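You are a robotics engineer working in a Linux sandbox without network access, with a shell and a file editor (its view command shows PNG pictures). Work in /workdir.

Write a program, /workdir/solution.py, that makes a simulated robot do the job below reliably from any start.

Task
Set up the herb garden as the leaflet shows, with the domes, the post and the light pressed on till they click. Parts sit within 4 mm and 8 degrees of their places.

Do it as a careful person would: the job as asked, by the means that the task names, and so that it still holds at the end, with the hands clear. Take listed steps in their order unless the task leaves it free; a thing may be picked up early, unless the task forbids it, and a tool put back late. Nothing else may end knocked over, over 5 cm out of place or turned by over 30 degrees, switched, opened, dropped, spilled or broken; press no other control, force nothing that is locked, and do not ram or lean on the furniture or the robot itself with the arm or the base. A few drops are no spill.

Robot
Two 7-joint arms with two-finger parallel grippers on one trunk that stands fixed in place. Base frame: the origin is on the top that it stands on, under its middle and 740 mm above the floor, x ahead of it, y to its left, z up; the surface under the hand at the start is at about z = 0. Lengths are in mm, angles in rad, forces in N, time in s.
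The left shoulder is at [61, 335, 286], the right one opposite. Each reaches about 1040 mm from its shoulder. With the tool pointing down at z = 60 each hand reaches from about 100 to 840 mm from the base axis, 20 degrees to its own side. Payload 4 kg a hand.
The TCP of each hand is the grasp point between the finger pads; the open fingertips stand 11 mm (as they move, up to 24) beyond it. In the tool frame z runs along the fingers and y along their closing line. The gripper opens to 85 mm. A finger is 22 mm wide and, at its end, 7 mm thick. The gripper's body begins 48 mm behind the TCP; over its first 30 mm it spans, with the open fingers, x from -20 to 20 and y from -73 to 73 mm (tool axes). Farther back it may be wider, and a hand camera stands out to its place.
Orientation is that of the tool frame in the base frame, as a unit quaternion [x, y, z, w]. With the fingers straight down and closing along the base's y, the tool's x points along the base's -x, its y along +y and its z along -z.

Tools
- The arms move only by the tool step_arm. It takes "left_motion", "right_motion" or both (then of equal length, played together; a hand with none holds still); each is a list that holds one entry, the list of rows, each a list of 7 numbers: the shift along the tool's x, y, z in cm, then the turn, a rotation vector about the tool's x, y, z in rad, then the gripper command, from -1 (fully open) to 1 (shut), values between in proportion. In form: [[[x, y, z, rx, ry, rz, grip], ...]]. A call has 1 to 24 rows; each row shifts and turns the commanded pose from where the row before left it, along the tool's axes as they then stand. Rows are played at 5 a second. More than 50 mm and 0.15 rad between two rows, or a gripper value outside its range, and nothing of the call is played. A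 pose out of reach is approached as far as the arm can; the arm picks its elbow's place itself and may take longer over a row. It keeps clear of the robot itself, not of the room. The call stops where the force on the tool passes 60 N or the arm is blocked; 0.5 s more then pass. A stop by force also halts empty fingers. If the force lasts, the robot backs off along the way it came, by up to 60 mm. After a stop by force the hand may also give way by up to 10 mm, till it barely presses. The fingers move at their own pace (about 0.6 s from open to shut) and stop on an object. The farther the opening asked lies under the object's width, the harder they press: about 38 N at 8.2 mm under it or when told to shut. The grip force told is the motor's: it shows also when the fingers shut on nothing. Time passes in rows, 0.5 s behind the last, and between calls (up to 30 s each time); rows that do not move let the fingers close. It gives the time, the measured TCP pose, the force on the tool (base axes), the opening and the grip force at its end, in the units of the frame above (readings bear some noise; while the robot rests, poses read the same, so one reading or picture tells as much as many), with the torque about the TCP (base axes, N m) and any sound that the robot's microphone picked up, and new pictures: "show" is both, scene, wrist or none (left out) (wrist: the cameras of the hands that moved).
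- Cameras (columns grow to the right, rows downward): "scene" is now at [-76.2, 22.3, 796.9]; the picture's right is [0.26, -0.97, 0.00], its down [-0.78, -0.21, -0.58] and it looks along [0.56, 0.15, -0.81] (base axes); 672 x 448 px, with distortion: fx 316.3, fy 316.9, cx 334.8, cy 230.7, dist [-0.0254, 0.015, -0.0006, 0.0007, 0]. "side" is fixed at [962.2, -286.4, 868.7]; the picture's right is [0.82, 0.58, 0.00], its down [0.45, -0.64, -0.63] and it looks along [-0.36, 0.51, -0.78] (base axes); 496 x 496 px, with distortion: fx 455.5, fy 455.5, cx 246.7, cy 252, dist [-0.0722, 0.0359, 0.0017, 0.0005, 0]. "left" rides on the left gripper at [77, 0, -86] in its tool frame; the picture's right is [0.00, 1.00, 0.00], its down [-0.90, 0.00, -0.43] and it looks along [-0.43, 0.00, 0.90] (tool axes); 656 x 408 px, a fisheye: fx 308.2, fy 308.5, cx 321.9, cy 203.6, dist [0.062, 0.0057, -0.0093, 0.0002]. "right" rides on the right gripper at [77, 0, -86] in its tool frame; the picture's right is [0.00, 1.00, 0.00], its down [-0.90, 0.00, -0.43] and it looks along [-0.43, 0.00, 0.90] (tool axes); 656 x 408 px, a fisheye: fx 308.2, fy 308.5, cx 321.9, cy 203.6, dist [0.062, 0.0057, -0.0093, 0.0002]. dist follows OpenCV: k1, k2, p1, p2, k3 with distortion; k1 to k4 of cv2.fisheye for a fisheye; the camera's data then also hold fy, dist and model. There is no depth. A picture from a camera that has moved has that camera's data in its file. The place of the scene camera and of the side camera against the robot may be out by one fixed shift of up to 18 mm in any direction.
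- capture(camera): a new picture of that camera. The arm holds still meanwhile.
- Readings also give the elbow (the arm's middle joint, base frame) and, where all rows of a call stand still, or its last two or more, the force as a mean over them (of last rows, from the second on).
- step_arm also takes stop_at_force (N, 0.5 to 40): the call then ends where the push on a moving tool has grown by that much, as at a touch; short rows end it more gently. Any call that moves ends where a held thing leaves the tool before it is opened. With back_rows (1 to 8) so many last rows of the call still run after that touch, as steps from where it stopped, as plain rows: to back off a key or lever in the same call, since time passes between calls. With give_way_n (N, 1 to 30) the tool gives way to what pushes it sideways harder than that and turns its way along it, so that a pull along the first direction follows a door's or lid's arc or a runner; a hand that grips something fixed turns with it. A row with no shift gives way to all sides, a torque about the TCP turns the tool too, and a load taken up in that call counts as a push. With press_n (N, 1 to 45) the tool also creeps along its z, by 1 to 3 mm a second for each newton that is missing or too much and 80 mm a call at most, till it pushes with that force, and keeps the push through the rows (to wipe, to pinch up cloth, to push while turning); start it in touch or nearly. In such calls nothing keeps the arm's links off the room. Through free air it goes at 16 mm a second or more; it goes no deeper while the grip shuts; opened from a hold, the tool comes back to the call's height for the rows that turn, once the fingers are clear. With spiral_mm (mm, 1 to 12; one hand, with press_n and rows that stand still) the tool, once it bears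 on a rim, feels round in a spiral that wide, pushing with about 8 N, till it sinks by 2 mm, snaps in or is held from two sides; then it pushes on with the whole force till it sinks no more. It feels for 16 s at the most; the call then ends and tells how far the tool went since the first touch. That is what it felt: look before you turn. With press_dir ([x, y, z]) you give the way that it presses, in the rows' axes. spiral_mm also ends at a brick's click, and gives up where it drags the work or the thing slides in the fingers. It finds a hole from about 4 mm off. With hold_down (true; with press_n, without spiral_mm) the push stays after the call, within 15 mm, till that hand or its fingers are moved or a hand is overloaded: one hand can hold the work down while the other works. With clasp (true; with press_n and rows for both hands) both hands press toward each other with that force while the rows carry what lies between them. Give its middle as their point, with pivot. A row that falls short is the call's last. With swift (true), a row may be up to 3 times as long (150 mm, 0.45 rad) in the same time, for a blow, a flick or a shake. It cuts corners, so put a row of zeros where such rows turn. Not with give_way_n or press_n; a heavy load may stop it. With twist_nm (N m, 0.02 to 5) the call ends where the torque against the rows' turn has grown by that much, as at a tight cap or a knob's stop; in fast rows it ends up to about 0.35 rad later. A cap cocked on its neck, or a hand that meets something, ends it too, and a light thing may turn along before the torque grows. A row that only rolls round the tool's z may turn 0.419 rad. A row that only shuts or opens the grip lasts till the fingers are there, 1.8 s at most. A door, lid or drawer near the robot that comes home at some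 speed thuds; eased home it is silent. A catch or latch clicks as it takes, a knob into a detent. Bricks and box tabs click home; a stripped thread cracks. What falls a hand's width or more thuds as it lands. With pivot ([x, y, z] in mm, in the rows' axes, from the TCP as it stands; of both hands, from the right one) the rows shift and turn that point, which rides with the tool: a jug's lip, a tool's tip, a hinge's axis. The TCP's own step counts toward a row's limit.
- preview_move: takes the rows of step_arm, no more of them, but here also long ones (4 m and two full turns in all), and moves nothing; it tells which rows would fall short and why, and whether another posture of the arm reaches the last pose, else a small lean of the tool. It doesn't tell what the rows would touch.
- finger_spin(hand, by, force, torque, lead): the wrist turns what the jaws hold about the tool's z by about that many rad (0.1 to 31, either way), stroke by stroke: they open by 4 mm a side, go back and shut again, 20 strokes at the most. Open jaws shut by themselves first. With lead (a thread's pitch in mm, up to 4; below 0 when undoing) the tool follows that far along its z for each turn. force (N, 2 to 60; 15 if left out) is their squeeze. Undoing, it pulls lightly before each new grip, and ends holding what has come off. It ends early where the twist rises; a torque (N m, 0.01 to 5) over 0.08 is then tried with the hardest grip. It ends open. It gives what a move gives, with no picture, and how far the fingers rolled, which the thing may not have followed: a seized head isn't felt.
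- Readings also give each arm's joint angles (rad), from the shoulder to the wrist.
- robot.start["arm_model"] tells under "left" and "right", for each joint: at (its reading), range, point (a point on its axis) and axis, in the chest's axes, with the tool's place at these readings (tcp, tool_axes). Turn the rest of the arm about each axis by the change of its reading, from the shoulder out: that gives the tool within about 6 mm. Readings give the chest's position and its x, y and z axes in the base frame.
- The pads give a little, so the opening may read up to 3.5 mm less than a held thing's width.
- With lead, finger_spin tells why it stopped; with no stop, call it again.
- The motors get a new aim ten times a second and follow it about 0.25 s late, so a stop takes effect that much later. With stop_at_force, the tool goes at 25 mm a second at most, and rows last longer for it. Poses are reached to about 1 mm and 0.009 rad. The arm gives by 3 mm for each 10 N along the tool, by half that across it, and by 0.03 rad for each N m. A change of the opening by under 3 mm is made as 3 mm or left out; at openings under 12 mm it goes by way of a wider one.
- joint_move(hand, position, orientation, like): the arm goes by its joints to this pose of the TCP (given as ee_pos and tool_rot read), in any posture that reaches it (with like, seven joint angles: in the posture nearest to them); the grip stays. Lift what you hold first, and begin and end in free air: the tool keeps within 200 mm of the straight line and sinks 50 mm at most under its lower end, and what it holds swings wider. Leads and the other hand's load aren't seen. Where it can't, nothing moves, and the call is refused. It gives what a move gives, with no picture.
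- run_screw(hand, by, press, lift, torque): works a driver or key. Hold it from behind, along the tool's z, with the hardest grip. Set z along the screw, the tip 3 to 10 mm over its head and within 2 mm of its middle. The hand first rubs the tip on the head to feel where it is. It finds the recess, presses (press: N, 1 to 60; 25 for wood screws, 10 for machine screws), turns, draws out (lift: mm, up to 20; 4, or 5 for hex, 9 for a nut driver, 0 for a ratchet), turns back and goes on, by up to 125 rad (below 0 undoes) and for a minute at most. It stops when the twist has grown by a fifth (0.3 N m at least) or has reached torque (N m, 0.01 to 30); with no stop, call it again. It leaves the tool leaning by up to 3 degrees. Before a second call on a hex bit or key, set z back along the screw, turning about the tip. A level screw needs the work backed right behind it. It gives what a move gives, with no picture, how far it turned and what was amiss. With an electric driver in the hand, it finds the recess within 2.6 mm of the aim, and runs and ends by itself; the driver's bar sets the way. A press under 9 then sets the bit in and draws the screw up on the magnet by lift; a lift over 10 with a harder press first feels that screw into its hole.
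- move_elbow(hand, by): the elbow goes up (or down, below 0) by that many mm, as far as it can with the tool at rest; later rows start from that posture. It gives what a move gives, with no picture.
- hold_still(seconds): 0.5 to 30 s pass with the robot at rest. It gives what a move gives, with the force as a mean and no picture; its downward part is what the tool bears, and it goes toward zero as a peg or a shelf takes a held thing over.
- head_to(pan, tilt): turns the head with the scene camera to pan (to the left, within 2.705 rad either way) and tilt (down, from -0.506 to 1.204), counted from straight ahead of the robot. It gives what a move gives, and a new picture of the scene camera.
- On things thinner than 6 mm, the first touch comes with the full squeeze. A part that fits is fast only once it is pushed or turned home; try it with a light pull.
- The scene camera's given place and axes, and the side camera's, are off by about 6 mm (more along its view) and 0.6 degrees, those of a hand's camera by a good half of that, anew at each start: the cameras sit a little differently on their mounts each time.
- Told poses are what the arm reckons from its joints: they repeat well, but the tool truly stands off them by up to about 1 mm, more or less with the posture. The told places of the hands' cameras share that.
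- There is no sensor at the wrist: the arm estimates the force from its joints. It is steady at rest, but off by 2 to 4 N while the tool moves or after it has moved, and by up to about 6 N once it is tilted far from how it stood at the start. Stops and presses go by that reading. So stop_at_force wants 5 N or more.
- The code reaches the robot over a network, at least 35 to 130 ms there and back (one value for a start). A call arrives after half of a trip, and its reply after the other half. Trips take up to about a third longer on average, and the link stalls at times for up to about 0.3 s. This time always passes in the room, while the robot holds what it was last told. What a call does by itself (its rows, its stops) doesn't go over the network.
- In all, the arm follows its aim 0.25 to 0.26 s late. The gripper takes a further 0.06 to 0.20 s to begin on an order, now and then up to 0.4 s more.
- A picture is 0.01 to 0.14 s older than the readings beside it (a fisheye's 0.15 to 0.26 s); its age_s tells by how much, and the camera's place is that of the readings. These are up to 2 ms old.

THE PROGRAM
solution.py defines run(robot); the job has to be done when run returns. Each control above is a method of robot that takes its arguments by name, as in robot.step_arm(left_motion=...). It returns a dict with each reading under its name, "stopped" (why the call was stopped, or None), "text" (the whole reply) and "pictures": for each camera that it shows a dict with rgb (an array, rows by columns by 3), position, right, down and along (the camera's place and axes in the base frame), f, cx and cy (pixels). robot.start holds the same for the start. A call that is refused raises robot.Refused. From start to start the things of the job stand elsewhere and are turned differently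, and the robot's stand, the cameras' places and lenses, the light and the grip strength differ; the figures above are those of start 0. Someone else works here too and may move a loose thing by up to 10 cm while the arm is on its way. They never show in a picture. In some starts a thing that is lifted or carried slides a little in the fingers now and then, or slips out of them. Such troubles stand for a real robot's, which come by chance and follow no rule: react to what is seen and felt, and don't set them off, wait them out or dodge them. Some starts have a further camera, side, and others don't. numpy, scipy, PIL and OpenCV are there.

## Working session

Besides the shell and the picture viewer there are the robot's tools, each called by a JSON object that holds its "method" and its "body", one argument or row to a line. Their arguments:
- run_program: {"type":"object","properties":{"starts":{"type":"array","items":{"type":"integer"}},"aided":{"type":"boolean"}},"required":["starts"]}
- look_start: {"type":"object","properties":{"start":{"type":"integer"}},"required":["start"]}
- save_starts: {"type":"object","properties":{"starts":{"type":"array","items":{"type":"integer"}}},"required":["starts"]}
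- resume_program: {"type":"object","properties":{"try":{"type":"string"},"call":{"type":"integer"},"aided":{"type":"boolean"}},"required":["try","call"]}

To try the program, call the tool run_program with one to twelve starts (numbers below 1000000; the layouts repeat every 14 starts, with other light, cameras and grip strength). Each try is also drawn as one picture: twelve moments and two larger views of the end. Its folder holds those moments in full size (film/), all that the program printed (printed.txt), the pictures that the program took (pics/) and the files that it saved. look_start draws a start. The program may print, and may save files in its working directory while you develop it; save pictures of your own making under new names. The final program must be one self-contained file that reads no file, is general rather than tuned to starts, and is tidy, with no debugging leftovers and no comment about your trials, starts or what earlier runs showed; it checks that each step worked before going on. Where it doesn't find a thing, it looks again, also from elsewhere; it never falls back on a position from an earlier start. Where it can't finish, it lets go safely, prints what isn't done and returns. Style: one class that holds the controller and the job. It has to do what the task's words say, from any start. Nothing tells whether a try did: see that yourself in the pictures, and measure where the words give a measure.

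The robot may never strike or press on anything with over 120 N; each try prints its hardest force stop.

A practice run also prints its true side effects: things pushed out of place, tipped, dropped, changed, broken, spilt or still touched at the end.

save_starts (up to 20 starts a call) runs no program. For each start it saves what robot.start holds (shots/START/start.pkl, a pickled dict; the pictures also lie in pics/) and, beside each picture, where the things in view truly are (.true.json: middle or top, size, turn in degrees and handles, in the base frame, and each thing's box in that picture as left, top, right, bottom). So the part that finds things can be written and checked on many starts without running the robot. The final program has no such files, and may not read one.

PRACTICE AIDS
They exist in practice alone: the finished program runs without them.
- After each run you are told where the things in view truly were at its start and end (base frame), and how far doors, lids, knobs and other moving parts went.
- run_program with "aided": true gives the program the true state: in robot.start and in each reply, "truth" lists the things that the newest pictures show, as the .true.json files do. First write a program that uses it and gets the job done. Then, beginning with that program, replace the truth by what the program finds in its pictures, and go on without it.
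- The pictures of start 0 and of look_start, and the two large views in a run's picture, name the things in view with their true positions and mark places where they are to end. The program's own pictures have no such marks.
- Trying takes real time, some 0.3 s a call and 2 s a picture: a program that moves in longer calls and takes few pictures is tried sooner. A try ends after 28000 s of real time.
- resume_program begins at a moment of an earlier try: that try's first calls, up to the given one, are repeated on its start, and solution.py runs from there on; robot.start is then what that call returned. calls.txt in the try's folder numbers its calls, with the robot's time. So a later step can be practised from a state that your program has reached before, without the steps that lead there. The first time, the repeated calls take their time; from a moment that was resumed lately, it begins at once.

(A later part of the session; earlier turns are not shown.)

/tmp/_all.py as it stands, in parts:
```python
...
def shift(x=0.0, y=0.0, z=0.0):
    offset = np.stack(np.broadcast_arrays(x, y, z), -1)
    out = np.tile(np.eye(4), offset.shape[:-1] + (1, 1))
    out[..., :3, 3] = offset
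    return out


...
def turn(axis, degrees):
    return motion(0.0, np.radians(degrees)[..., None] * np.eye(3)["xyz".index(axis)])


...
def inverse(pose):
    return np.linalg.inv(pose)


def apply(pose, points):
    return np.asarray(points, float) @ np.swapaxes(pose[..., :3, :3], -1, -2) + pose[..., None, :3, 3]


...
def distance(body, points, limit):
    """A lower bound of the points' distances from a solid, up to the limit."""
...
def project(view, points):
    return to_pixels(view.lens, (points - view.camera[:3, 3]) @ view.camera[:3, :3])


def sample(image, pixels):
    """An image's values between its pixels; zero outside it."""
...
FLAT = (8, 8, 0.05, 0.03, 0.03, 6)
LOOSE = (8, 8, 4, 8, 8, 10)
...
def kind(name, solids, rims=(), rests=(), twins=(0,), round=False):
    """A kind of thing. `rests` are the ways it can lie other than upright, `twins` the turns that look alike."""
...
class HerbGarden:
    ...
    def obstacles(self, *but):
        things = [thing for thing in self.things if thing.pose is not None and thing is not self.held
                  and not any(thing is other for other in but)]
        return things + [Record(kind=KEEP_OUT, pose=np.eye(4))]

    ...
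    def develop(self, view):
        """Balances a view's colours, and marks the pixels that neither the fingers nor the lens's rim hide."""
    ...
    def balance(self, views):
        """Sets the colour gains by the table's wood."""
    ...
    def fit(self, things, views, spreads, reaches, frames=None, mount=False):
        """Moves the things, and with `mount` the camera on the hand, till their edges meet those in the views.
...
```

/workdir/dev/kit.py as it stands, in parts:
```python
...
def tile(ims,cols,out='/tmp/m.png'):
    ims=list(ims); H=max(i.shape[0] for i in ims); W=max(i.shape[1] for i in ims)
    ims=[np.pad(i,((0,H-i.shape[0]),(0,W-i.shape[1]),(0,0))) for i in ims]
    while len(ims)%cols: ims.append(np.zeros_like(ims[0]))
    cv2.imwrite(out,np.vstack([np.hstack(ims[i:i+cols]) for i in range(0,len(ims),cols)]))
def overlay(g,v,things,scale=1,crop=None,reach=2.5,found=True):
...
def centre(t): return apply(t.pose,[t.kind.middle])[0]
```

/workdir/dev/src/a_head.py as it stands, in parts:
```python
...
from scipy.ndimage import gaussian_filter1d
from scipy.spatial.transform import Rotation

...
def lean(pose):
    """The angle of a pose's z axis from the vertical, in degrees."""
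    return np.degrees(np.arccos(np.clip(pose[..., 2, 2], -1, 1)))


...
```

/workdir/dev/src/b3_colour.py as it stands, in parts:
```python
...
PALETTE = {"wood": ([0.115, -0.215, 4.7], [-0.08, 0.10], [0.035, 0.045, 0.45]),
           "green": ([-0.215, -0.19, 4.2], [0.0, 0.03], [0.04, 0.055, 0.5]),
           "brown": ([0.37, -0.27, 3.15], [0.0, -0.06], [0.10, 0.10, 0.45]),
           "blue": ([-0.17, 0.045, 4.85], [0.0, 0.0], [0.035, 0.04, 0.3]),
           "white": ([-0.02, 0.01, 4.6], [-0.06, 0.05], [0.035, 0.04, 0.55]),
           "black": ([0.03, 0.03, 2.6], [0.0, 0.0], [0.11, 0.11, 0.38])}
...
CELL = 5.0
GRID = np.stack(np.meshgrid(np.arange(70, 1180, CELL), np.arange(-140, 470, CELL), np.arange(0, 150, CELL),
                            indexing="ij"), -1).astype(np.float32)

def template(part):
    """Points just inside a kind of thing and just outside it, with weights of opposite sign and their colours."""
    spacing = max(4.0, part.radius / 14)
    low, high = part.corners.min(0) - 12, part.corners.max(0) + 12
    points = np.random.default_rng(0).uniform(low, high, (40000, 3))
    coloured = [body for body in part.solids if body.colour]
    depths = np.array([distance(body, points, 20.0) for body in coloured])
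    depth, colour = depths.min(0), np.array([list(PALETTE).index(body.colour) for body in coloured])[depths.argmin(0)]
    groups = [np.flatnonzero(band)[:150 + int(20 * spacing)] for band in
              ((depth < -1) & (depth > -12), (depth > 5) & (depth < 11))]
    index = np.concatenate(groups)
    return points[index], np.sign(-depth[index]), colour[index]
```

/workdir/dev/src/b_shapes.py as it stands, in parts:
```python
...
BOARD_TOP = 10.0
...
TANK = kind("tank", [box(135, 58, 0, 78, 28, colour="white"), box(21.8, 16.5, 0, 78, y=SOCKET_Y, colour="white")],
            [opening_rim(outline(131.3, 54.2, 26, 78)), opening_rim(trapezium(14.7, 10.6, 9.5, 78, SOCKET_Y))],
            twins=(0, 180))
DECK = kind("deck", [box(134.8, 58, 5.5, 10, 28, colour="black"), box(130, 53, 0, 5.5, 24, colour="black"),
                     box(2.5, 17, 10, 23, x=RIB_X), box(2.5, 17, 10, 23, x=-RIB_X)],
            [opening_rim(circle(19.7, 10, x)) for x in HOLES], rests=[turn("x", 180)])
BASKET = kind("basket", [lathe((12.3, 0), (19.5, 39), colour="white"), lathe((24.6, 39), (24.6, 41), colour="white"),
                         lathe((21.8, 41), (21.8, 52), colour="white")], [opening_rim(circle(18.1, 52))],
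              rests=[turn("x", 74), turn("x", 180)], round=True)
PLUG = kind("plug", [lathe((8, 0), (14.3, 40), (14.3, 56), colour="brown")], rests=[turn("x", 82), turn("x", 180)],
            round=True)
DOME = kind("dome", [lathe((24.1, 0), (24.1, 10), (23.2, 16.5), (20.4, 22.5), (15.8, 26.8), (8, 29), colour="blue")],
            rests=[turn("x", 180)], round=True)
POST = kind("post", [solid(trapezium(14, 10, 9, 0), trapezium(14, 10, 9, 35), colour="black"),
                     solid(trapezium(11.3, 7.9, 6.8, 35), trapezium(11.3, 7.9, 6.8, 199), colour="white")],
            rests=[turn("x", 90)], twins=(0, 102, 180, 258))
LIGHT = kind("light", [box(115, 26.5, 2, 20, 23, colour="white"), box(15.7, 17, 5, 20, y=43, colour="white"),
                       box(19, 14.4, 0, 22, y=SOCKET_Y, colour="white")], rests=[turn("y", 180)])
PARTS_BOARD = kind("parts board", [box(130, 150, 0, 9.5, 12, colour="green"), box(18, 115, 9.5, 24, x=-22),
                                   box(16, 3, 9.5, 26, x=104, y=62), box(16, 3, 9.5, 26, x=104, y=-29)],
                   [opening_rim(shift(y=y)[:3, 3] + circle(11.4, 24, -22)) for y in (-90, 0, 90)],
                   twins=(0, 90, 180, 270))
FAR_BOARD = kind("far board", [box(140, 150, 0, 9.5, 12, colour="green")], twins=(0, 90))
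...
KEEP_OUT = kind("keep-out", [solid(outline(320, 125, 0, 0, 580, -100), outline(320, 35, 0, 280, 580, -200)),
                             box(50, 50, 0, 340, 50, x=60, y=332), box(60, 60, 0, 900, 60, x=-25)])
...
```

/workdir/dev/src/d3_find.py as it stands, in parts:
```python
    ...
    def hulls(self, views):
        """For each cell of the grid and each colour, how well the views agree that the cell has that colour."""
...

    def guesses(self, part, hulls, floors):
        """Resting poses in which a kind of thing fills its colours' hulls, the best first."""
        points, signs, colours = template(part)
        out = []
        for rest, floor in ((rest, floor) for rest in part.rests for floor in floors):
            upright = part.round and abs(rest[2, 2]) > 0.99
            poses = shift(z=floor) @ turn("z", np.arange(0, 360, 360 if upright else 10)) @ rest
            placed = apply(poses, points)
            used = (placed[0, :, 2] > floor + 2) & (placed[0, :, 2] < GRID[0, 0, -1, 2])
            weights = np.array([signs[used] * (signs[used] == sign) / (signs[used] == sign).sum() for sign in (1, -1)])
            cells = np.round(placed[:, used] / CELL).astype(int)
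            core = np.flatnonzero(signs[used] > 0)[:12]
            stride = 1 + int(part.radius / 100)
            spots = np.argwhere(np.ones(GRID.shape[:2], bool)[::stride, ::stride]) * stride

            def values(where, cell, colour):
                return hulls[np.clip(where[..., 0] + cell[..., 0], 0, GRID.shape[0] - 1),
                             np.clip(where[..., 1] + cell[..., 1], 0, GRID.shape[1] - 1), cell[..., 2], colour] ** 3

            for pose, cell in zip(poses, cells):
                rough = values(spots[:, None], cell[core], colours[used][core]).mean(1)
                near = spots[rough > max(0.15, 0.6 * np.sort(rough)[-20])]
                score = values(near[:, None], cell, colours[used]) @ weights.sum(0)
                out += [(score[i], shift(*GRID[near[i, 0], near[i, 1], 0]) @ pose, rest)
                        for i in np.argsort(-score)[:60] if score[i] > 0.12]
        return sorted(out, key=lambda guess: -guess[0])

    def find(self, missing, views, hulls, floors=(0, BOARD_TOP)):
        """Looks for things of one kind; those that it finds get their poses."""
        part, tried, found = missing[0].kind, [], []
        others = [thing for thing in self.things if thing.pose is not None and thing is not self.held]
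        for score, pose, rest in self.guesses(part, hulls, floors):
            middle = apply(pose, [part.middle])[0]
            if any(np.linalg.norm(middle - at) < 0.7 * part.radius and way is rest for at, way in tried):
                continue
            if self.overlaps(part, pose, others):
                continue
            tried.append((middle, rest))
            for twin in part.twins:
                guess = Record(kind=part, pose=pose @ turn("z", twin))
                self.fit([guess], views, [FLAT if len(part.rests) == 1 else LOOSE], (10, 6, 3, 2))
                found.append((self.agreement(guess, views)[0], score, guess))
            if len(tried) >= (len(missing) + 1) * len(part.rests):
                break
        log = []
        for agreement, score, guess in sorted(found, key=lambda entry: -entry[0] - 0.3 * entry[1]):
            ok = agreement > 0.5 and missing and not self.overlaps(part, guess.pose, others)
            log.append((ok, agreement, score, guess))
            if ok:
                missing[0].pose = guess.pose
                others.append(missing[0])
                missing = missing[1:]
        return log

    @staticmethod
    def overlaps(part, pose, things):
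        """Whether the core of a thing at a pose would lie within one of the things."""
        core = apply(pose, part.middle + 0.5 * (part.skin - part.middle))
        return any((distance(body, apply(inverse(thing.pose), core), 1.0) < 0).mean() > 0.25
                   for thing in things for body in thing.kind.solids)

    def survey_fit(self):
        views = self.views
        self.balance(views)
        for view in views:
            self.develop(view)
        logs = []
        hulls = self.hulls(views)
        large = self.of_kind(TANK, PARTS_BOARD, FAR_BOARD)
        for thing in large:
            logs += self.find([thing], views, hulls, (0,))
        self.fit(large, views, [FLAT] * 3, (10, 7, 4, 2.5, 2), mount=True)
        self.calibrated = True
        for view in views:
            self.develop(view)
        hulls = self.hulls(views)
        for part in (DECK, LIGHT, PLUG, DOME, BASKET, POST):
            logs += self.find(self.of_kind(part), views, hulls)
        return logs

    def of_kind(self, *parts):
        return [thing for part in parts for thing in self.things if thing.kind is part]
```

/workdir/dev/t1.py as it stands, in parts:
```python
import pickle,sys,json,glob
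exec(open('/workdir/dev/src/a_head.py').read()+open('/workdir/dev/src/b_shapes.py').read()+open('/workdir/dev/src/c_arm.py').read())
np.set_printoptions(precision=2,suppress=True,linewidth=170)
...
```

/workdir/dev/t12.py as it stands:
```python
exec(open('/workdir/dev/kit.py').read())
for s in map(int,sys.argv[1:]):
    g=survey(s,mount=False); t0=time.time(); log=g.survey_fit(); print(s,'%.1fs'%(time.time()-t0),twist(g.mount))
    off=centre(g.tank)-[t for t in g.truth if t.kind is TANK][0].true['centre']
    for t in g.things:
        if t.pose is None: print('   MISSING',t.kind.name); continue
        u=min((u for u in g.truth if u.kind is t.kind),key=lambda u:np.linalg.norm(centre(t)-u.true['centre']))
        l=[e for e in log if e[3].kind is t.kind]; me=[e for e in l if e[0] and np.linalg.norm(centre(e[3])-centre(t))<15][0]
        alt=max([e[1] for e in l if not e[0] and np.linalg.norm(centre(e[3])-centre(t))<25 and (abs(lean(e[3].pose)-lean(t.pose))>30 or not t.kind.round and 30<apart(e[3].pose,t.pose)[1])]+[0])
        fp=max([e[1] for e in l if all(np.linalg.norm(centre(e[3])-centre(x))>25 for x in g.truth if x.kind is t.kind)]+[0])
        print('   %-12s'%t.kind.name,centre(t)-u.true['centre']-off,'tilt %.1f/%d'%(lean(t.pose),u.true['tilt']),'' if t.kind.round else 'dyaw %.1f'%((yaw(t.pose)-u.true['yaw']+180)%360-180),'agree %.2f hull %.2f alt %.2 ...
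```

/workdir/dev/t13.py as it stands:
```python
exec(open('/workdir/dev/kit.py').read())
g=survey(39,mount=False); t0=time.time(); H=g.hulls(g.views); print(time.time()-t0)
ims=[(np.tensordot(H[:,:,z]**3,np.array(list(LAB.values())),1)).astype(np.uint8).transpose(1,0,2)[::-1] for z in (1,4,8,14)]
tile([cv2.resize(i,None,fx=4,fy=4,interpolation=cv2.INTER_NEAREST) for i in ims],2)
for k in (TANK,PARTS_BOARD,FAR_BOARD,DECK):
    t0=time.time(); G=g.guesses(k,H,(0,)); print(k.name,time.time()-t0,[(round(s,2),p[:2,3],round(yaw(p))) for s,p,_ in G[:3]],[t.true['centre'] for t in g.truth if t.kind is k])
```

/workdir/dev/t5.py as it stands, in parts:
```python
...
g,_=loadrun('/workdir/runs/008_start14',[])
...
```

View /tmp/m.png

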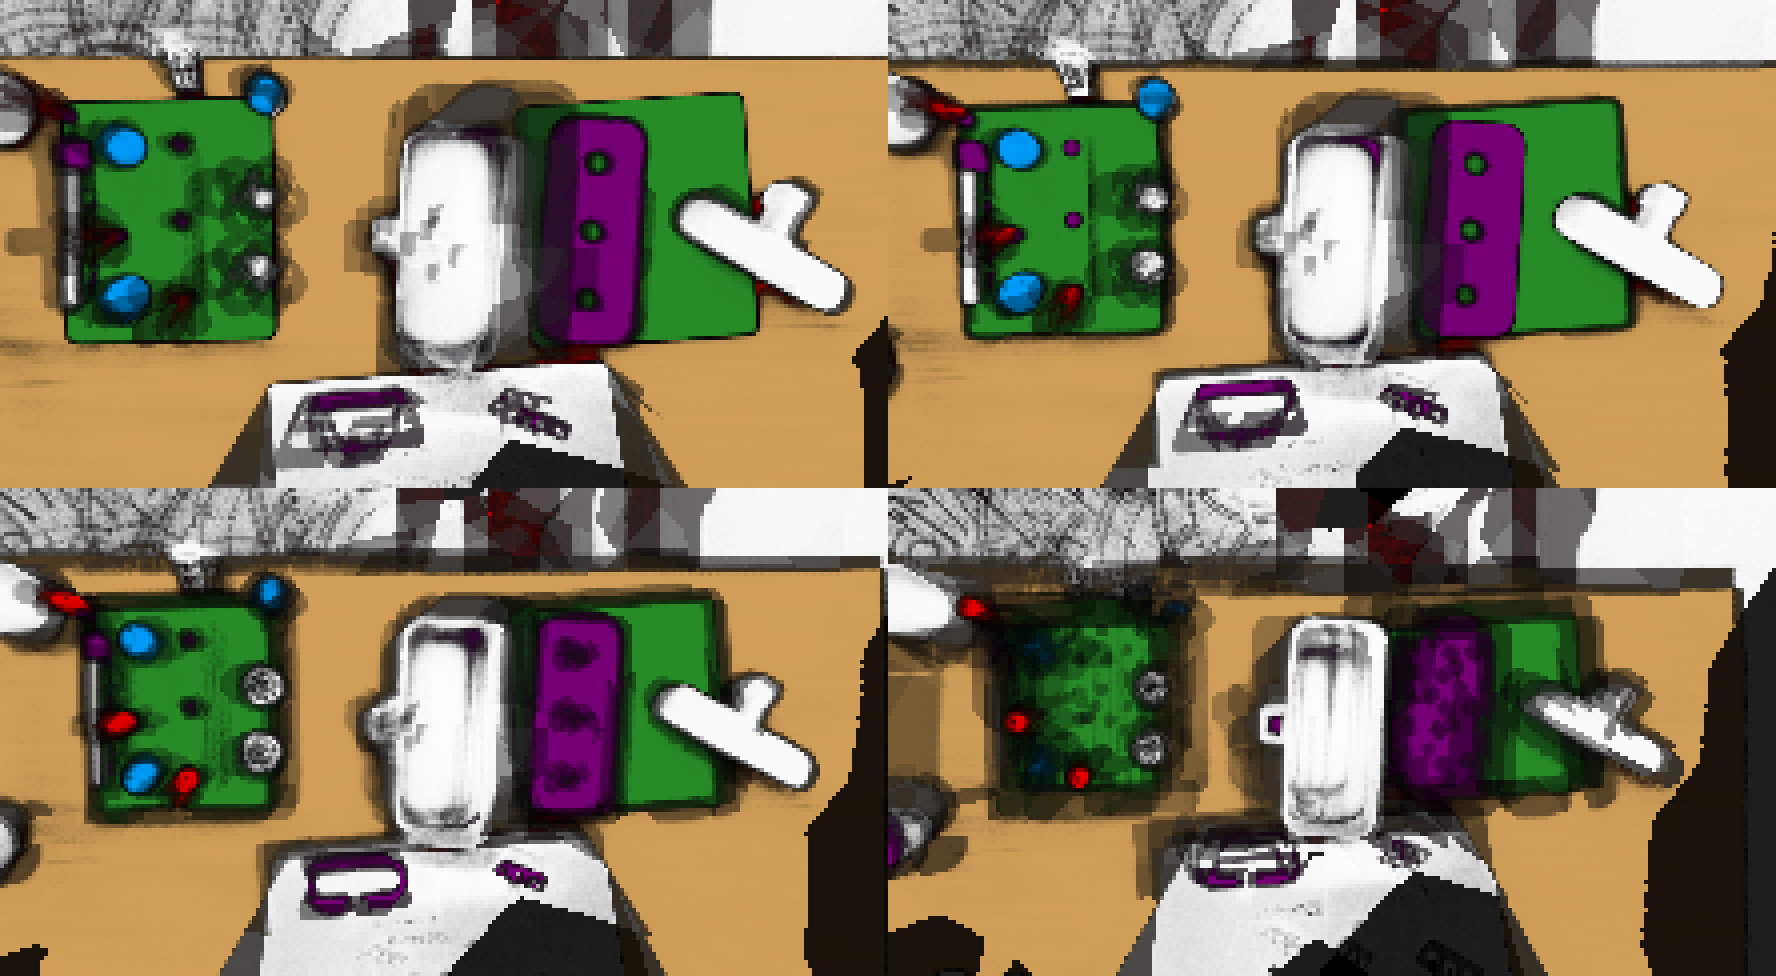

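```bash
cd /workdir; python - <<'E'
s=open('/workdir/dev/src/b3_colour.py').read()
s=s[:s.index('def template')]+'''def template(part, rest):
    """Pairs of points for a resting thing, one just inside it and one beside it, and the colour of the first."""
    chance, corners = np.random.default_rng(0), apply(rest, part.corners)
    inner = chance.uniform(corners.min(0), corners.max(0), (20000, 3))
    angle = chance.uniform(0, 2 * np.pi, len(inner))
    pairs = np.stack([inner, inner + (10 + part.radius / 20) * np.c_[np.cos(angle), np.sin(angle), 0 * angle]], 1)
    coloured = [body for body in part.solids if body.colour]
    depth = np.array([distance(body, apply(inverse(rest), pairs), 20.0) for body in coloured])
    good = np.flatnonzero((depth[:, :, 0].min(0) < -2) & (depth[:, :, 1].min(0) > 4) & (inner[:, 2] < 130))[:160]
    return pairs[good], np.array([list(PALETTE).index(body.colour) for body in coloured])[depth[:, good, 0].argmin(0)]
'''
open('/workdir/dev/src/b3_colour.py','w').write(s)
s=open('/workdir/dev/src/d3_find.py').read()
old=s[s.index('    def guesses'):s.index('    def find(')]
new='''    @staticmethod
    def guesses(part, hulls, floors):
        """Resting poses in which a kind of thing fills its colours' hulls, with their scores, the best first."""
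        def values(spots, cells, colours):
            x, y, z = (np.clip(spots[:, axis, None] + cells[:, axis], 0, GRID.shape[axis] - 1) for axis in range(3))
            return hulls[x, y, z, colours] ** 3

        stride = 1 + int(part.radius / 100)
        spots = np.argwhere(np.ones(GRID.shape[:2] + (1,), bool)[::stride, ::stride]) * stride
        out = []
        for rest in part.rests:
            pairs, colours = template(part, rest)
            headings = np.arange(0, 360, 360 if part.round and abs(rest[2, 2]) > 0.99 else 10)
            for pose in np.concatenate([shift(z=floor) @ turn("z", headings) for floor in floors]):
                inner, outer = np.round(apply(pose, pairs) / CELL).astype(int).swapaxes(0, 1)
                near = spots[values(spots, inner[:10], colours[:10]).mean(1) > 0.15]
                near = near[(values(near, inner[:30], colours[:30]) - values(near, outer[:30], colours[:30])).mean(1)
                            > 0.08]
                score = (values(near, inner, colours) - values(near, outer, colours)).mean(1)
                out += [(score[i], shift(*GRID[tuple(near[i])]) @ pose @ rest, rest)
                        for i in np.argsort(-score)[:60] if score[i] > 0.12]
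        return sorted(out, key=lambda guess: -guess[0])

'''
s=s.replace(old,new); open('/workdir/dev/src/d3_find.py','w').write(s)
E
python dev/t13.py;python dev/t12.py 28 39 41
```

```text
0.6356229782104492
tank 0.19092559814453125 [(np.float32(0.37), array([626., 170.]), 90), (np.float32(0.36), array([626., 180.]), 90), (np.float32(0.33), array([624., 170.]), -90)] [[607.0, 170.0, 39.0]]
parts board 0.12587714195251465 [(np.float32(0.5), array([280., 190.]), 180), (np.float32(0.47), array([280., 190.]), 0), (np.float32(0.42), array([270., 190.]), 180)] [[278.0, 193.0, 12.0]]
far board 0.07030224800109863 [(np.float32(0.47), array([265., 190.]), 180), (np.float32(0.46), array([265., 190.]), 0), (np.float32(0.44), array([865., 190.]), 0)] [[862.0, 194.0, 5.0]]
deck 0.16208791732788086 [(np.float32(0.63), array([800., 180.]), -90), (np.float32(0.62), array([800., 180.]), 90), (np.float32(0.53), array([810., 180.]), 90)] [[800.0, 183.0, 22.0]]
28 10.5s [ 3.34 -1.39 -3.08 -0.12 -0.07  0.03]
   tank         [0. 0. 0.] tilt 0.0/0 dyaw 0.5 agree 0.56 hull 0.40 alt 0.00 fp 0.48
   parts board  [-0.01 -0.44  0.96] tilt 0.0/0 dyaw -0.2 agree 0.55 hull 0.53 alt 0.54 fp 0.54
   far board    [ 0.44 -1.14 -0.29] tilt 0.0/0 dyaw -179.4 agree 0.59 hull 0.39 alt 0.37 fp 0.40
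   deck         [ 0.72 -1.31 -0.74] tilt 0.1/0 dyaw 0.6 agree 0.80 hull 0.79 alt 0.75 fp 0.50
   post         [-0.15 -0.37 -0.75] tilt 89.8/90 dyaw -0.2 agree 0.82 hull 0.58 alt 0.78 fp 0.55
   light        [-0.12 -0.62 -0.46] tilt 5.3/5 dyaw 0.2 agree 0.89 hull 0.56 alt 0.84 fp 0.43
   basket       [-0.18  0.17 -0.23] tilt 1.3/0  agree 0.82 hull 0.44 alt 0.00 fp 0.42
   plug         [ 0.12  0.1  -0.38] tilt 0.7/0  agree 0.91 hull 0.68 alt 0.50 fp 0.46
   dome         [ 0.04 -0.51  0.28] tilt 0.7/0  agree 0.97 hull 0.85 alt 0.83 fp 0.00
   basket       [-0.11  0.18 -0.08] tilt 0.4/0  agree 0.81 hull 0.46 alt 0.00 fp 0.42
   plug         [ 1.08 -0.14 -0.12] tilt 1.9/0  agree 0.91 hull 0.63 alt 0.58 fp 0.46
   dome         [ 0.6  -0.62  0.32] tilt 0.5/0  agree 0.96 hull 0.60 alt 0.82 fp 0.00
   MISSING basket
   plug         [-0.33  0.14  0.91] tilt 82.4/82  agree 0.72 hull 0.64 alt 0.41 fp 0.46
   dome         [-0.   -0.94  0.32] tilt 1.3/0  agree 0.90 hull 0.70 alt 0.79 fp 0.00
39 10.4s [ 0.83 -3.26 -2.21 -0.45 -0.11 -0.05]
   tank         [0. 0. 0.] tilt 0.0/0 dyaw 0.2 agree 0.68 hull 0.37 alt 0.00 fp 0.59
   parts board  [-0.75 -0.39  0.95] tilt 0.0/0 dyaw 0.5 agree 0.62 hull 0.50 alt 0.60 fp 0.32
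   far board    [-0.08 -1.01 -0.27] tilt 0.0/0 dyaw 179.8 agree 0.77 hull 0.44 alt 0.30 fp 0.30
   deck         [ 0.43 -0.89 -0.65] tilt 0.2/0 dyaw -179.4 agree 0.83 hull 0.76 alt 0.72 fp 0.45
   post         [-0.96 -0.11 -1.35] tilt 89.7/90 dyaw 0.5 agree 0.85 hull 0.61 alt 0.80 fp 0.49
   light        [ 0.05 -0.08  1.04] tilt 6.0/6 dyaw -0.1 agree 0.89 hull 0.76 alt 0.83 fp 0.37
   basket       [-0.33  0.88 -0.42] tilt 0.2/0  agree 0.83 hull 0.50 alt 0.00 fp 0.37
   plug         [-0.53  0.53 -0.49] tilt 1.5/0  agree 0.91 hull 0.71 alt 0.53 fp 0.33
   dome         [ 0.14  0.05 -0.17] tilt 0.8/0  agree 0.95 hull 0.82 alt 0.81 fp 0.00
   basket       [-0.62  0.52 -0.42] tilt 0.4/0  agree 0.81 hull 0.51 alt 0.00 fp 0.37
   plug         [-0.22  0.37 -0.77] tilt 0.2/0  agree 0.86 hull 0.62 alt 0.47 fp 0.33
   dome         [-0.6   0.33  0.13] tilt 0.3/0  agree 0.96 hull 0.63 alt 0.82 fp 0.00
   MISSING basket
   plug         [ 0.19 -0.05 -0.87] tilt 0.2/0  agree 0.86 hull 0.50 alt 0.46 fp 0.33
   dome         [-1.12 -1.24 -0.74] tilt 2.4/15  agree 0.69 hull 0.46 alt 0.63 fp 0.00Traceback (most recent call last):
  File "/workdir/dev/t12.py", line 3, in <module>
    g=survey(s,mount=False); t0=time.time(); log=g.survey_fit(); print(s,'%.1fs'%(time.time()-t0),twist(g.mount))
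                                                 ~~~~~~~~~~~~^^
  File "/tmp/_all.py", line 867, in survey_fit
    self.fit(large, views, [FLAT] * 3, (10, 7, 4, 2.5, 2), mount=True)
    ~~~~~~~~^^^^^^^^^^^^^^^^^^^^^^^^^^^^^^^^^^^^^^^^^^^^^^^^^^^^^^^^^^
  File "/tmp/_all.py", line 737, in fit
    frames = frames or [shift(*apply(thing.pose, [thing.kind.middle])[0]) for thing in things]
                               ~~~~~^^^^^^^^^^^^^^^^^^^^^^^^^^^^^^^^^
  File "/tmp/_all.py", line 51, in apply
    return np.asarray(points, float) @ np.swapaxes(pose[..., :3, :3], -1, -2) + pose[..., None, :3, 3]
                                                   ~~~~^^^^^^^^^^^^^
TypeError: 'NoneType' object is not subscriptable
```

```bash
cd /workdir; python - <<'E'
s=open('/workdir/dev/src/b_shapes.py').read()
s=s.replace(', rests=[turn("x", 180)])\nBASKET',')\nBASKET').replace(', rests=[turn("y", 180)])',')')
s=s.replace('''colour="blue")],
            rests=[turn("x", 180)], round=True)''','''colour="blue")],
            rests=[turn("x", 20), turn("x", 180)], round=True)''')
open('/workdir/dev/src/b_shapes.py','w').write(s)
s=open('/workdir/dev/src/d3_find.py').read()
s=s.replace("[FLAT if len(part.rests) == 1 else LOOSE]","[FLAT if len(floors) == 1 else LOOSE]")
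s=s.replace("            if self.overlaps(part, pose, others):\n","            if self.overlaps(part, pose, others) or not self.on_table(middle, -5):\n")
s=s.replace("others = [thing for thing in self.things if thing.pose is not None and thing is not self.held]","others = self.obstacles()")
old=s[s.index('    def survey_fit'):s.index('    def of_kind')]
new='''    def outline_table(self, hulls):
        """Finds the table's top, as the convex hull of the largest patch of wood and boards."""
        top = (hulls[:, :, 0, :2].sum(2) > 0.6).astype(np.uint8)
        _, labels, sizes, _ = cv2.connectedComponentsWithStats(cv2.erode(top, np.ones((3, 3), np.uint8)))
        cells = np.isin(labels, 1 + np.flatnonzero(sizes[1:, cv2.CC_STAT_AREA] > 300))
        self.table = ConvexHull(GRID[:, :, 0, :2][cells]).equations - [0, 0, 1.5 * CELL]

    def on_table(self, points, margin):
        return (points[..., :2] @ self.table[:, :2].T + self.table[:, 2]).max(-1) < -margin

    def survey_fit(self):
        views = self.views
        self.balance(views)
        for view in views:
            self.develop(view)
        logs = []
        hulls = self.hulls(views)
        self.outline_table(hulls)
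        large = self.of_kind(TANK, DECK)
        for thing in large:
            thing.pose = next(pose for _, pose, _ in self.guesses(thing.kind, hulls, (0,))
                              if not self.overlaps(thing.kind, pose, [Record(kind=KEEP_OUT, pose=np.eye(4))]))
        self.fit(large, views, [FLAT, (8, 8, 10, 1, 1, 6)], (14, 10, 7, 4, 2.5, 2), mount=True)
        self.calibrated = True
        for view in views:
            self.develop(view)
        hulls = self.hulls(views)
        for thing in large:
            thing.pose = None
        for part in (TANK, DECK, LIGHT, PLUG, DOME, BASKET, POST, PARTS_BOARD, FAR_BOARD):
            logs += self.find(self.of_kind(part), views, hulls, (0,) if part in (TANK, PARTS_BOARD, FAR_BOARD) else (0, BOARD_TOP))
        return logs

'''
s=s.replace(old,new); open('/workdir/dev/src/d3_find.py','w').write(s)
s=open('/workdir/dev/src/a_head.py').read()
s=s.replace("from scipy.spatial.transform","from scipy.spatial import ConvexHull\nfrom scipy.spatial.transform"); open('/workdir/dev/src/a_head.py','w').write(s)
E
cat >> dev/t12.py <<'E'
    print([(round(e[1],2),round(float(e[2]),2),np.round(centre(e[3])),round(lean(e[3].pose))) for e in log if e[3].kind is BASKET],[t.true['centre'] for t in g.truth if t.kind is BASKET])
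E
sed -i 's/ if part in (TANK, PARTS_BOARD, FAR_BOARD) else/ if part.name in ("tank", "parts board", "far board") else/' dev/src/d3_find.py
python dev/t12.py 28 39 41
```

```text
28 12.0s [ 3.37 -1.41 -2.78 -0.12 -0.07 -0.  ]Traceback (most recent call last):
  File "/workdir/dev/t12.py", line 4, in <module>
    off=centre(g.tank)-[t for t in g.truth if t.kind is TANK][0].true['centre']
        ~~~~~~^^^^^^^^
  File "<string>", line 57, in centre
  File "/tmp/_all.py", line 52, in apply
    return np.asarray(points, float) @ np.swapaxes(pose[..., :3, :3], -1, -2) + pose[..., None, :3, 3]
                                                   ~~~~^^^^^^^^^^^^^
TypeError: 'NoneType' object is not subscriptable
```

```bash
cd /workdir; python - <<'E'
s=open('/workdir/dev/src/d3_find.py').read()
s=s.replace('''        hulls = self.hulls(views)
        for thing in large:
            thing.pose = None
        for part in (TANK, DECK,''','''        for thing in large:
            thing.pose = None
        logs += self.find([self.tank], views, hulls, (0,))
        hulls = self.hulls(views)
        for part in (DECK,''')
open('/workdir/dev/src/d3_find.py','w').write(s)
E
python dev/t12.py 28 39 41
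```

```text
28 11.8s [ 3.37 -1.41 -2.78 -0.12 -0.07 -0.  ]
   tank         [0. 0. 0.] tilt 0.0/0 dyaw 0.5 agree 0.77 hull 0.40 alt 0.00 fp 0.64
   parts board  [ 0.13 -0.56  0.97] tilt 0.0/0 dyaw -0.2 agree 0.87 hull 0.55 alt 0.86 fp 0.71
   far board    [ 0.35 -1.27 -0.27] tilt 0.0/0 dyaw 0.6 agree 0.88 hull 0.45 alt 0.60 fp 0.35
   deck         [ 0.81 -1.29 -1.03] tilt 0.1/0 dyaw 0.6 agree 0.80 hull 0.80 alt 0.00 fp 0.47
   post         [ 0.06 -0.53 -0.74] tilt 89.9/90 dyaw -0.1 agree 0.83 hull 0.59 alt 0.80 fp 0.54
   light        [ 0.04 -0.57 -0.77] tilt 5.2/5 dyaw 0.2 agree 0.89 hull 0.57 alt 0.00 fp 0.27
   basket       [-0.11  0.08 -0.37] tilt 1.3/0  agree 0.82 hull 0.44 alt 0.00 fp 0.41
   plug         [ 0.05 -0.04 -0.49] tilt 0.7/0  agree 0.92 hull 0.68 alt 0.50 fp 0.46
   dome         [ 0.15 -0.63  0.23] tilt 0.4/0  agree 0.97 hull 0.85 alt 0.83 fp 0.00
   basket       [-0.01  0.12 -0.24] tilt 0.4/0  agree 0.81 hull 0.46 alt 0.00 fp 0.41
   plug         [ 0.82 -0.27 -0.4 ] tilt 1.5/0  agree 0.82 hull 0.63 alt 0.50 fp 0.46
   dome         [ 0.69 -0.7   0.22] tilt 0.6/0  agree 0.96 hull 0.60 alt 0.83 fp 0.00
   basket       [ 0.51 -0.22  0.14] tilt 0.5/0  agree 0.78 hull 0.37 alt 0.00 fp 0.41
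   plug         [-0.32  0.02  0.81] tilt 82.5/82  agree 0.72 hull 0.64 alt 0.42 fp 0.46
   dome         [-0.02 -1.19  0.28] tilt 0.6/0  agree 0.90 hull 0.69 alt 0.78 fp 0.00
[(np.float64(0.82), 0.44, array([355., 200.,  36.]), 1), (np.float64(0.81), 0.46, array([371., 127.,  36.]), 0), (np.float64(0.78), 0.37, array([228., 275.,  36.]), 1), (np.float64(0.39), 0.44, array([947., 222.,  30.]), 77), (np.float64(0.41), 0.28, array([947., 232.,  38.]), 176), (np.float64(0.35), 0.41, array([1038.,  170.,   28.]), 80), (np.float64(0.33), 0.49, array([1016.,  174.,   32.]), 81), (np.float64(0.37), 0.31, array([420.,   4.,  35.]), 177), (np.float64(0.35), 0.31, array([1022.,  178.,   37.]), 178), (np.float64(0.3), 0.31, array([942., 233.,  38.]), 11), (np.float64(0.3), 0.3, array([424.,   3.,  31.]), 5), (np.float64(0.26), 0.34, array([416.,   3.,  29.]), 75)] [[229.0, 276.0, 36.0], [357.0, 200.0, 36.0], [373.0, 127.0, 36.0]]
39 12.0s [ 0.69 -3.06 -1.55 -0.42 -0.09 -0.07]
   tank         [0. 0. 0.] tilt 0.0/0 dyaw 0.2 agree 0.72 hull 0.37 alt 0.00 fp 0.61
   parts board  [-0.41 -0.4   0.95] tilt 0.0/0 dyaw 0.6 agree 0.83 hull 0.50 alt 0.80 fp 0.36
   far board    [-0.14 -1.17 -0.28] tilt 0.0/0 dyaw 179.8 agree 0.87 hull 0.57 alt 0.34 fp 0.35
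   deck         [ 0.58 -0.8  -1.27] tilt 0.2/0 dyaw -179.4 agree 0.83 hull 0.76 alt 0.00 fp 0.45
   post         [-0.65 -0.17 -1.44] tilt 89.9/90 dyaw 0.4 agree 0.84 hull 0.61 alt 0.79 fp 0.41
   light        [0.33 0.04 0.48] tilt 5.9/6 dyaw -0.1 agree 0.89 hull 0.76 alt 0.00 fp 0.24
   basket       [-0.24  0.87 -0.69] tilt 0.2/0  agree 0.82 hull 0.50 alt 0.41 fp 0.36
   plug         [ 0.05  0.47 -0.87] tilt 0.3/0  agree 0.86 hull 0.62 alt 0.46 fp 0.33
   dome         [ 0.45 -0.05 -0.09] tilt 0.5/0  agree 0.95 hull 0.82 alt 0.80 fp 0.00
   basket       [-0.49  0.65 -0.7 ] tilt 0.4/0  agree 0.81 hull 0.51 alt 0.41 fp 0.36
   plug         [-0.42  0.75 -0.95] tilt 1.4/0  agree 0.82 hull 0.71 alt 0.47 fp 0.33
   dome         [-0.38  0.46 -0.02] tilt 0.3/0  agree 0.96 hull 0.64 alt 0.83 fp 0.00
   MISSING basket
   plug         [ 0.57 -0.29 -0.81] tilt 0.4/0  agree 0.86 hull 0.50 alt 0.46 fp 0.33
   dome         [-2.68 -0.95  0.17] tilt 19.8/15  agree 0.70 hull 0.54 alt 0.63 fp 0.00
[(np.float64(0.82), 0.5, array([397., 220.,  35.]), 0), (np.float64(0.81), 0.51, array([394., 138.,  35.]), 0), (np.float64(0.39), 0.36, array([310., 391.,  30.]), 73), (np.float64(0.41), 0.28, array([402., 142.,  35.]), 174), (np.float64(0.36), 0.43, array([1025.,  208.,   29.]), 77), (np.float64(0.41), 0.28, array([398., 222.,  37.]), 78), (np.float64(0.34), 0.5, array([1069.,  120.,   29.]), 78), (np.float64(0.39), 0.3, array([396., 138.,  29.]), 79), (np.float64(0.31), 0.31, array([730.,  14.,  31.]), 75), (np.float64(0.28), 0.28, array([192., 233.,  16.]), 75), (np.float64(0.25), 0.31, array([1028.,  221.,   36.]), 5), (np.float64(0.17), 0.29, array([970., 398.,  29.]), 75)] [[300.0, 376.0, 19.0], [396.0, 220.0, 36.0], [393.0, 139.0, 36.0]]
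41 11.1s [-1.15  2.38 -9.02 -0.37  0.08  0.14]
   tank         [0. 0. 0.] tilt 0.0/0 dyaw 0.2 agree 0.73 hull 0.31 alt 0.00 fp 0.63
   parts board  [658.86   8.69   0.99] tilt 0.0/0 dyaw 180.0 agree 0.70 hull 0.39 alt 0.70 fp 0.70
   far board    [-680.28   -9.27   -0.26] tilt 0.0/0 dyaw -180.0 agree 0.67 hull 0.33 alt 0.35 fp 0.67
   deck         [-0.61 -0.37 -1.74] tilt 0.4/0 dyaw -179.9 agree 0.83 hull 0.75 alt 0.00 fp 0.48
   post         [ 0.75 -1.53  0.77] tilt 90.1/90 dyaw 0.1 agree 0.81 hull 0.52 alt 0.81 fp 0.50
   light        [-1.11  0.79 -1.34] tilt 0.6/0 dyaw 0.1 agree 0.86 hull 0.71 alt 0.00 fp 0.25
   basket       [-0.23 -0.58  0.15] tilt 0.9/0  agree 0.81 hull 0.52 alt 0.00 fp 0.59
   plug         [ 0.13 -1.46  0.91] tilt 0.4/0  agree 0.86 hull 0.64 alt 0.48 fp 0.34
   dome         [ 0.12 -1.22  1.48] tilt 1.3/0  agree 0.92 hull 0.78 alt 0.80 fp 0.00
   basket       [-0.52 -0.34  0.07] tilt 0.3/0  agree 0.79 hull 0.47 alt 0.00 fp 0.59
   plug         [-0.32 -0.56  1.13] tilt 0.6/0  agree 0.84 hull 0.64 alt 0.47 fp 0.34
   dome         [-0.39 -1.09  1.4 ] tilt 18.0/16  agree 0.77 hull 0.52 alt 0.63 fp 0.00
   basket       [-0.49 -0.2   0.43] tilt 0.4/0  agree 0.78 hull 0.45 alt 0.35 fp 0.59
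   plug         [-0.42 -0.24  0.37] tilt 1.2/0  agree 0.77 hull 0.68 alt 0.47 fp 0.34
   dome         [-0.88  0.9   0.42] tilt 2.6/23  agree 0.69 hull 0.66 alt 0.63 fp 0.00
[(np.float64(0.81), 0.52, array([351., 192.,  36.]), 1), (np.float64(0.79), 0.47, array([367., 281.,  36.]), 0), (np.float64(0.78), 0.45, array([353., 102.,  36.]), 0), (np.float64(0.59), 0.3, array([968., 292.,  31.]), 168), (np.float64(0.44), 0.53, array([1025.,  201.,   27.]), 71), (np.float64(0.38), 0.39, array([1032.,  201.,   36.]), 177), (np.float64(0.35), 0.3, array([347., 100.,  35.]), 81), (np.float64(0.27), 0.36, array([1022.,  200.,   35.]), 0), (np.float64(0.28), 0.31, array([961., 114.,  37.]), 6), (np.float64(0.24), 0.3, array([140., 120.,  20.]), 74), (np.float64(0.23), 0.3, array([1004.,  210.,   31.]), 72), (np.float64(0.19), 0.31, array([532., 228.,  29.]), 76)] [[368.0, 282.0, 36.0], [352.0, 193.0, 36.0], [354.0, 103.0, 36.0]]
```

```bash
cd /workdir; python - <<'E'
s=open('/workdir/dev/src/d3_find.py').read()
old=s[s.index('    def find('):s.index('    def outline_table')]
new='''    def find(self, missing, views, hulls, floors=(0, BOARD_TOP), within=(-np.inf, np.inf)):
        """Looks for things of one kind between two values of x; those that it finds get their poses."""
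        part, tried, found = missing[0].kind, [], []
        others = [thing for thing in self.obstacles() if "board" not in thing.kind.name and "board" not in part.name]
        for score, pose, rest in self.guesses(part, hulls, floors):
            middle = apply(pose, [part.middle])[0]
            if any(np.linalg.norm(middle - at) < 0.7 * part.radius and way is rest and axis @ pose[:3, 2] > 0.88
                   for at, way, axis in tried):
                continue
            if not (within[0] < middle[0] < within[1] and self.on_table(middle, 0)) or self.overlaps(part, pose, others):
                continue
            tried.append((middle, rest, pose[:3, 2]))
            for twin in part.twins:
                guess = Record(kind=part, pose=pose @ turn("z", twin))
                self.fit([guess], views, [FLAT if len(floors) == 1 else LOOSE], (10, 6, 3, 2))
                found.append((self.agreement(guess, views)[0], score, guess))
            if len(tried) >= (14 * len(missing) if part.round else 2):
                break
        log = []
        for agreement, score, guess in sorted(found, key=lambda entry: -entry[0] - 0.1 * entry[1]):
            ok = agreement > 0.5 and missing and not self.overlaps(part, guess.pose, others)
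            log.append((ok, agreement, score, guess))
            if ok:
                missing[0].pose = guess.pose
                others.append(missing[0])
                missing = missing[1:]
        return log

    @staticmethod
    def overlaps(part, pose, things):
        """Whether a thing at a pose would lie partly within one of the things."""
        core = apply(pose, part.middle + 0.7 * (part.skin - part.middle))
        return any((distance(body, apply(inverse(thing.pose), core), 1.0) < 0).mean() > 0.1
                   for thing in things for body in thing.kind.solids)

'''
s=s.replace(old,new)
s=s.replace('''POST, PARTS_BOARD, FAR_BOARD):
            logs += self.find(self.of_kind(part), views, hulls, (0,) if part.name in ("tank", "parts board", "far board") else (0, BOARD_TOP))
''','''POST):
            logs += self.find(self.of_kind(part), views, hulls)
        logs += self.find(self.of_kind(PARTS_BOARD), views, hulls, (0,), (-np.inf, self.tank.pose[0, 3]))
        logs += self.find(self.of_kind(FAR_BOARD), views, hulls, (0,), (self.tank.pose[0, 3], np.inf))
''')
open('/workdir/dev/src/d3_find.py','w').write(s)
s=open('/workdir/dev/t12.py').read()
s=s[:s.index("    print([(round")]
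s=s.replace("        print('   %-12s'","        if me[1]<.75 and t.kind.round: ims+=[overlay(g,v,[t],200,[t]) for v in g.views if (sample(v.clear,project(v,apply(t.pose,t.kind.corners)))>.99).mean()>.7][:8]\n        if me[1]<.78 or alt>me[1]-.02 or np.linalg.norm(centre(t)-u.true['centre']-off)>2 or abs(lean(t.pose)-u.true['tilt'])>2: print('   %-12s'").replace("for s in map","ims=[]\nfor s in map")+"if ims: tile(ims,10)\n"
open('/workdir/dev/t12.py','w').write(s)
E
python dev/t12.py 28 39 41
```

```text
28 17.1s [ 3.37 -1.41 -2.78 -0.12 -0.07 -0.  ]
   tank         [0. 0. 0.] tilt 0.0/0 dyaw 0.5 agree 0.77 hull 0.40 alt 0.00 fp 0.64
   parts board  [ 0.13 -0.56  0.97] tilt 0.0/0 dyaw -0.2 agree 0.87 hull 0.55 alt 0.86 fp 0.34
   plug         [-0.32  0.02  0.81] tilt 82.5/82  agree 0.72 hull 0.64 alt 0.42 fp 0.46
39 18.7s [ 0.69 -3.06 -1.55 -0.42 -0.09 -0.07]
   tank         [0. 0. 0.] tilt 0.0/0 dyaw 0.2 agree 0.72 hull 0.37 alt 0.00 fp 0.61
   basket       [ 0.18 -0.29 -0.36] tilt 74.5/74  agree 0.66 hull 0.35 alt 0.00 fp 0.31
   dome         [ 0.58 -0.55 -0.14] tilt 17.6/15  agree 0.76 hull 0.50 alt 0.63 fp 0.00
41 19.7s [-1.15  2.38 -9.02 -0.37  0.08  0.14]
   tank         [0. 0. 0.] tilt 0.0/0 dyaw 0.2 agree 0.73 hull 0.31 alt 0.00 fp 0.63
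   post         [ 0.75 -1.53  0.77] tilt 90.1/90 dyaw 0.1 agree 0.81 hull 0.52 alt 0.81 fp 0.57
   dome         [-1.64 -2.17 -0.79] tilt 21.6/23  agree 0.81 hull 0.66 alt 0.63 fp 0.00
   plug         [-0.42 -0.24  0.37] tilt 1.2/0  agree 0.77 hull 0.68 alt 0.47 fp 0.35
   dome         [-0.39 -1.09  1.4 ] tilt 18.0/16  agree 0.77 hull 0.52 alt 0.63 fp 0.00
```

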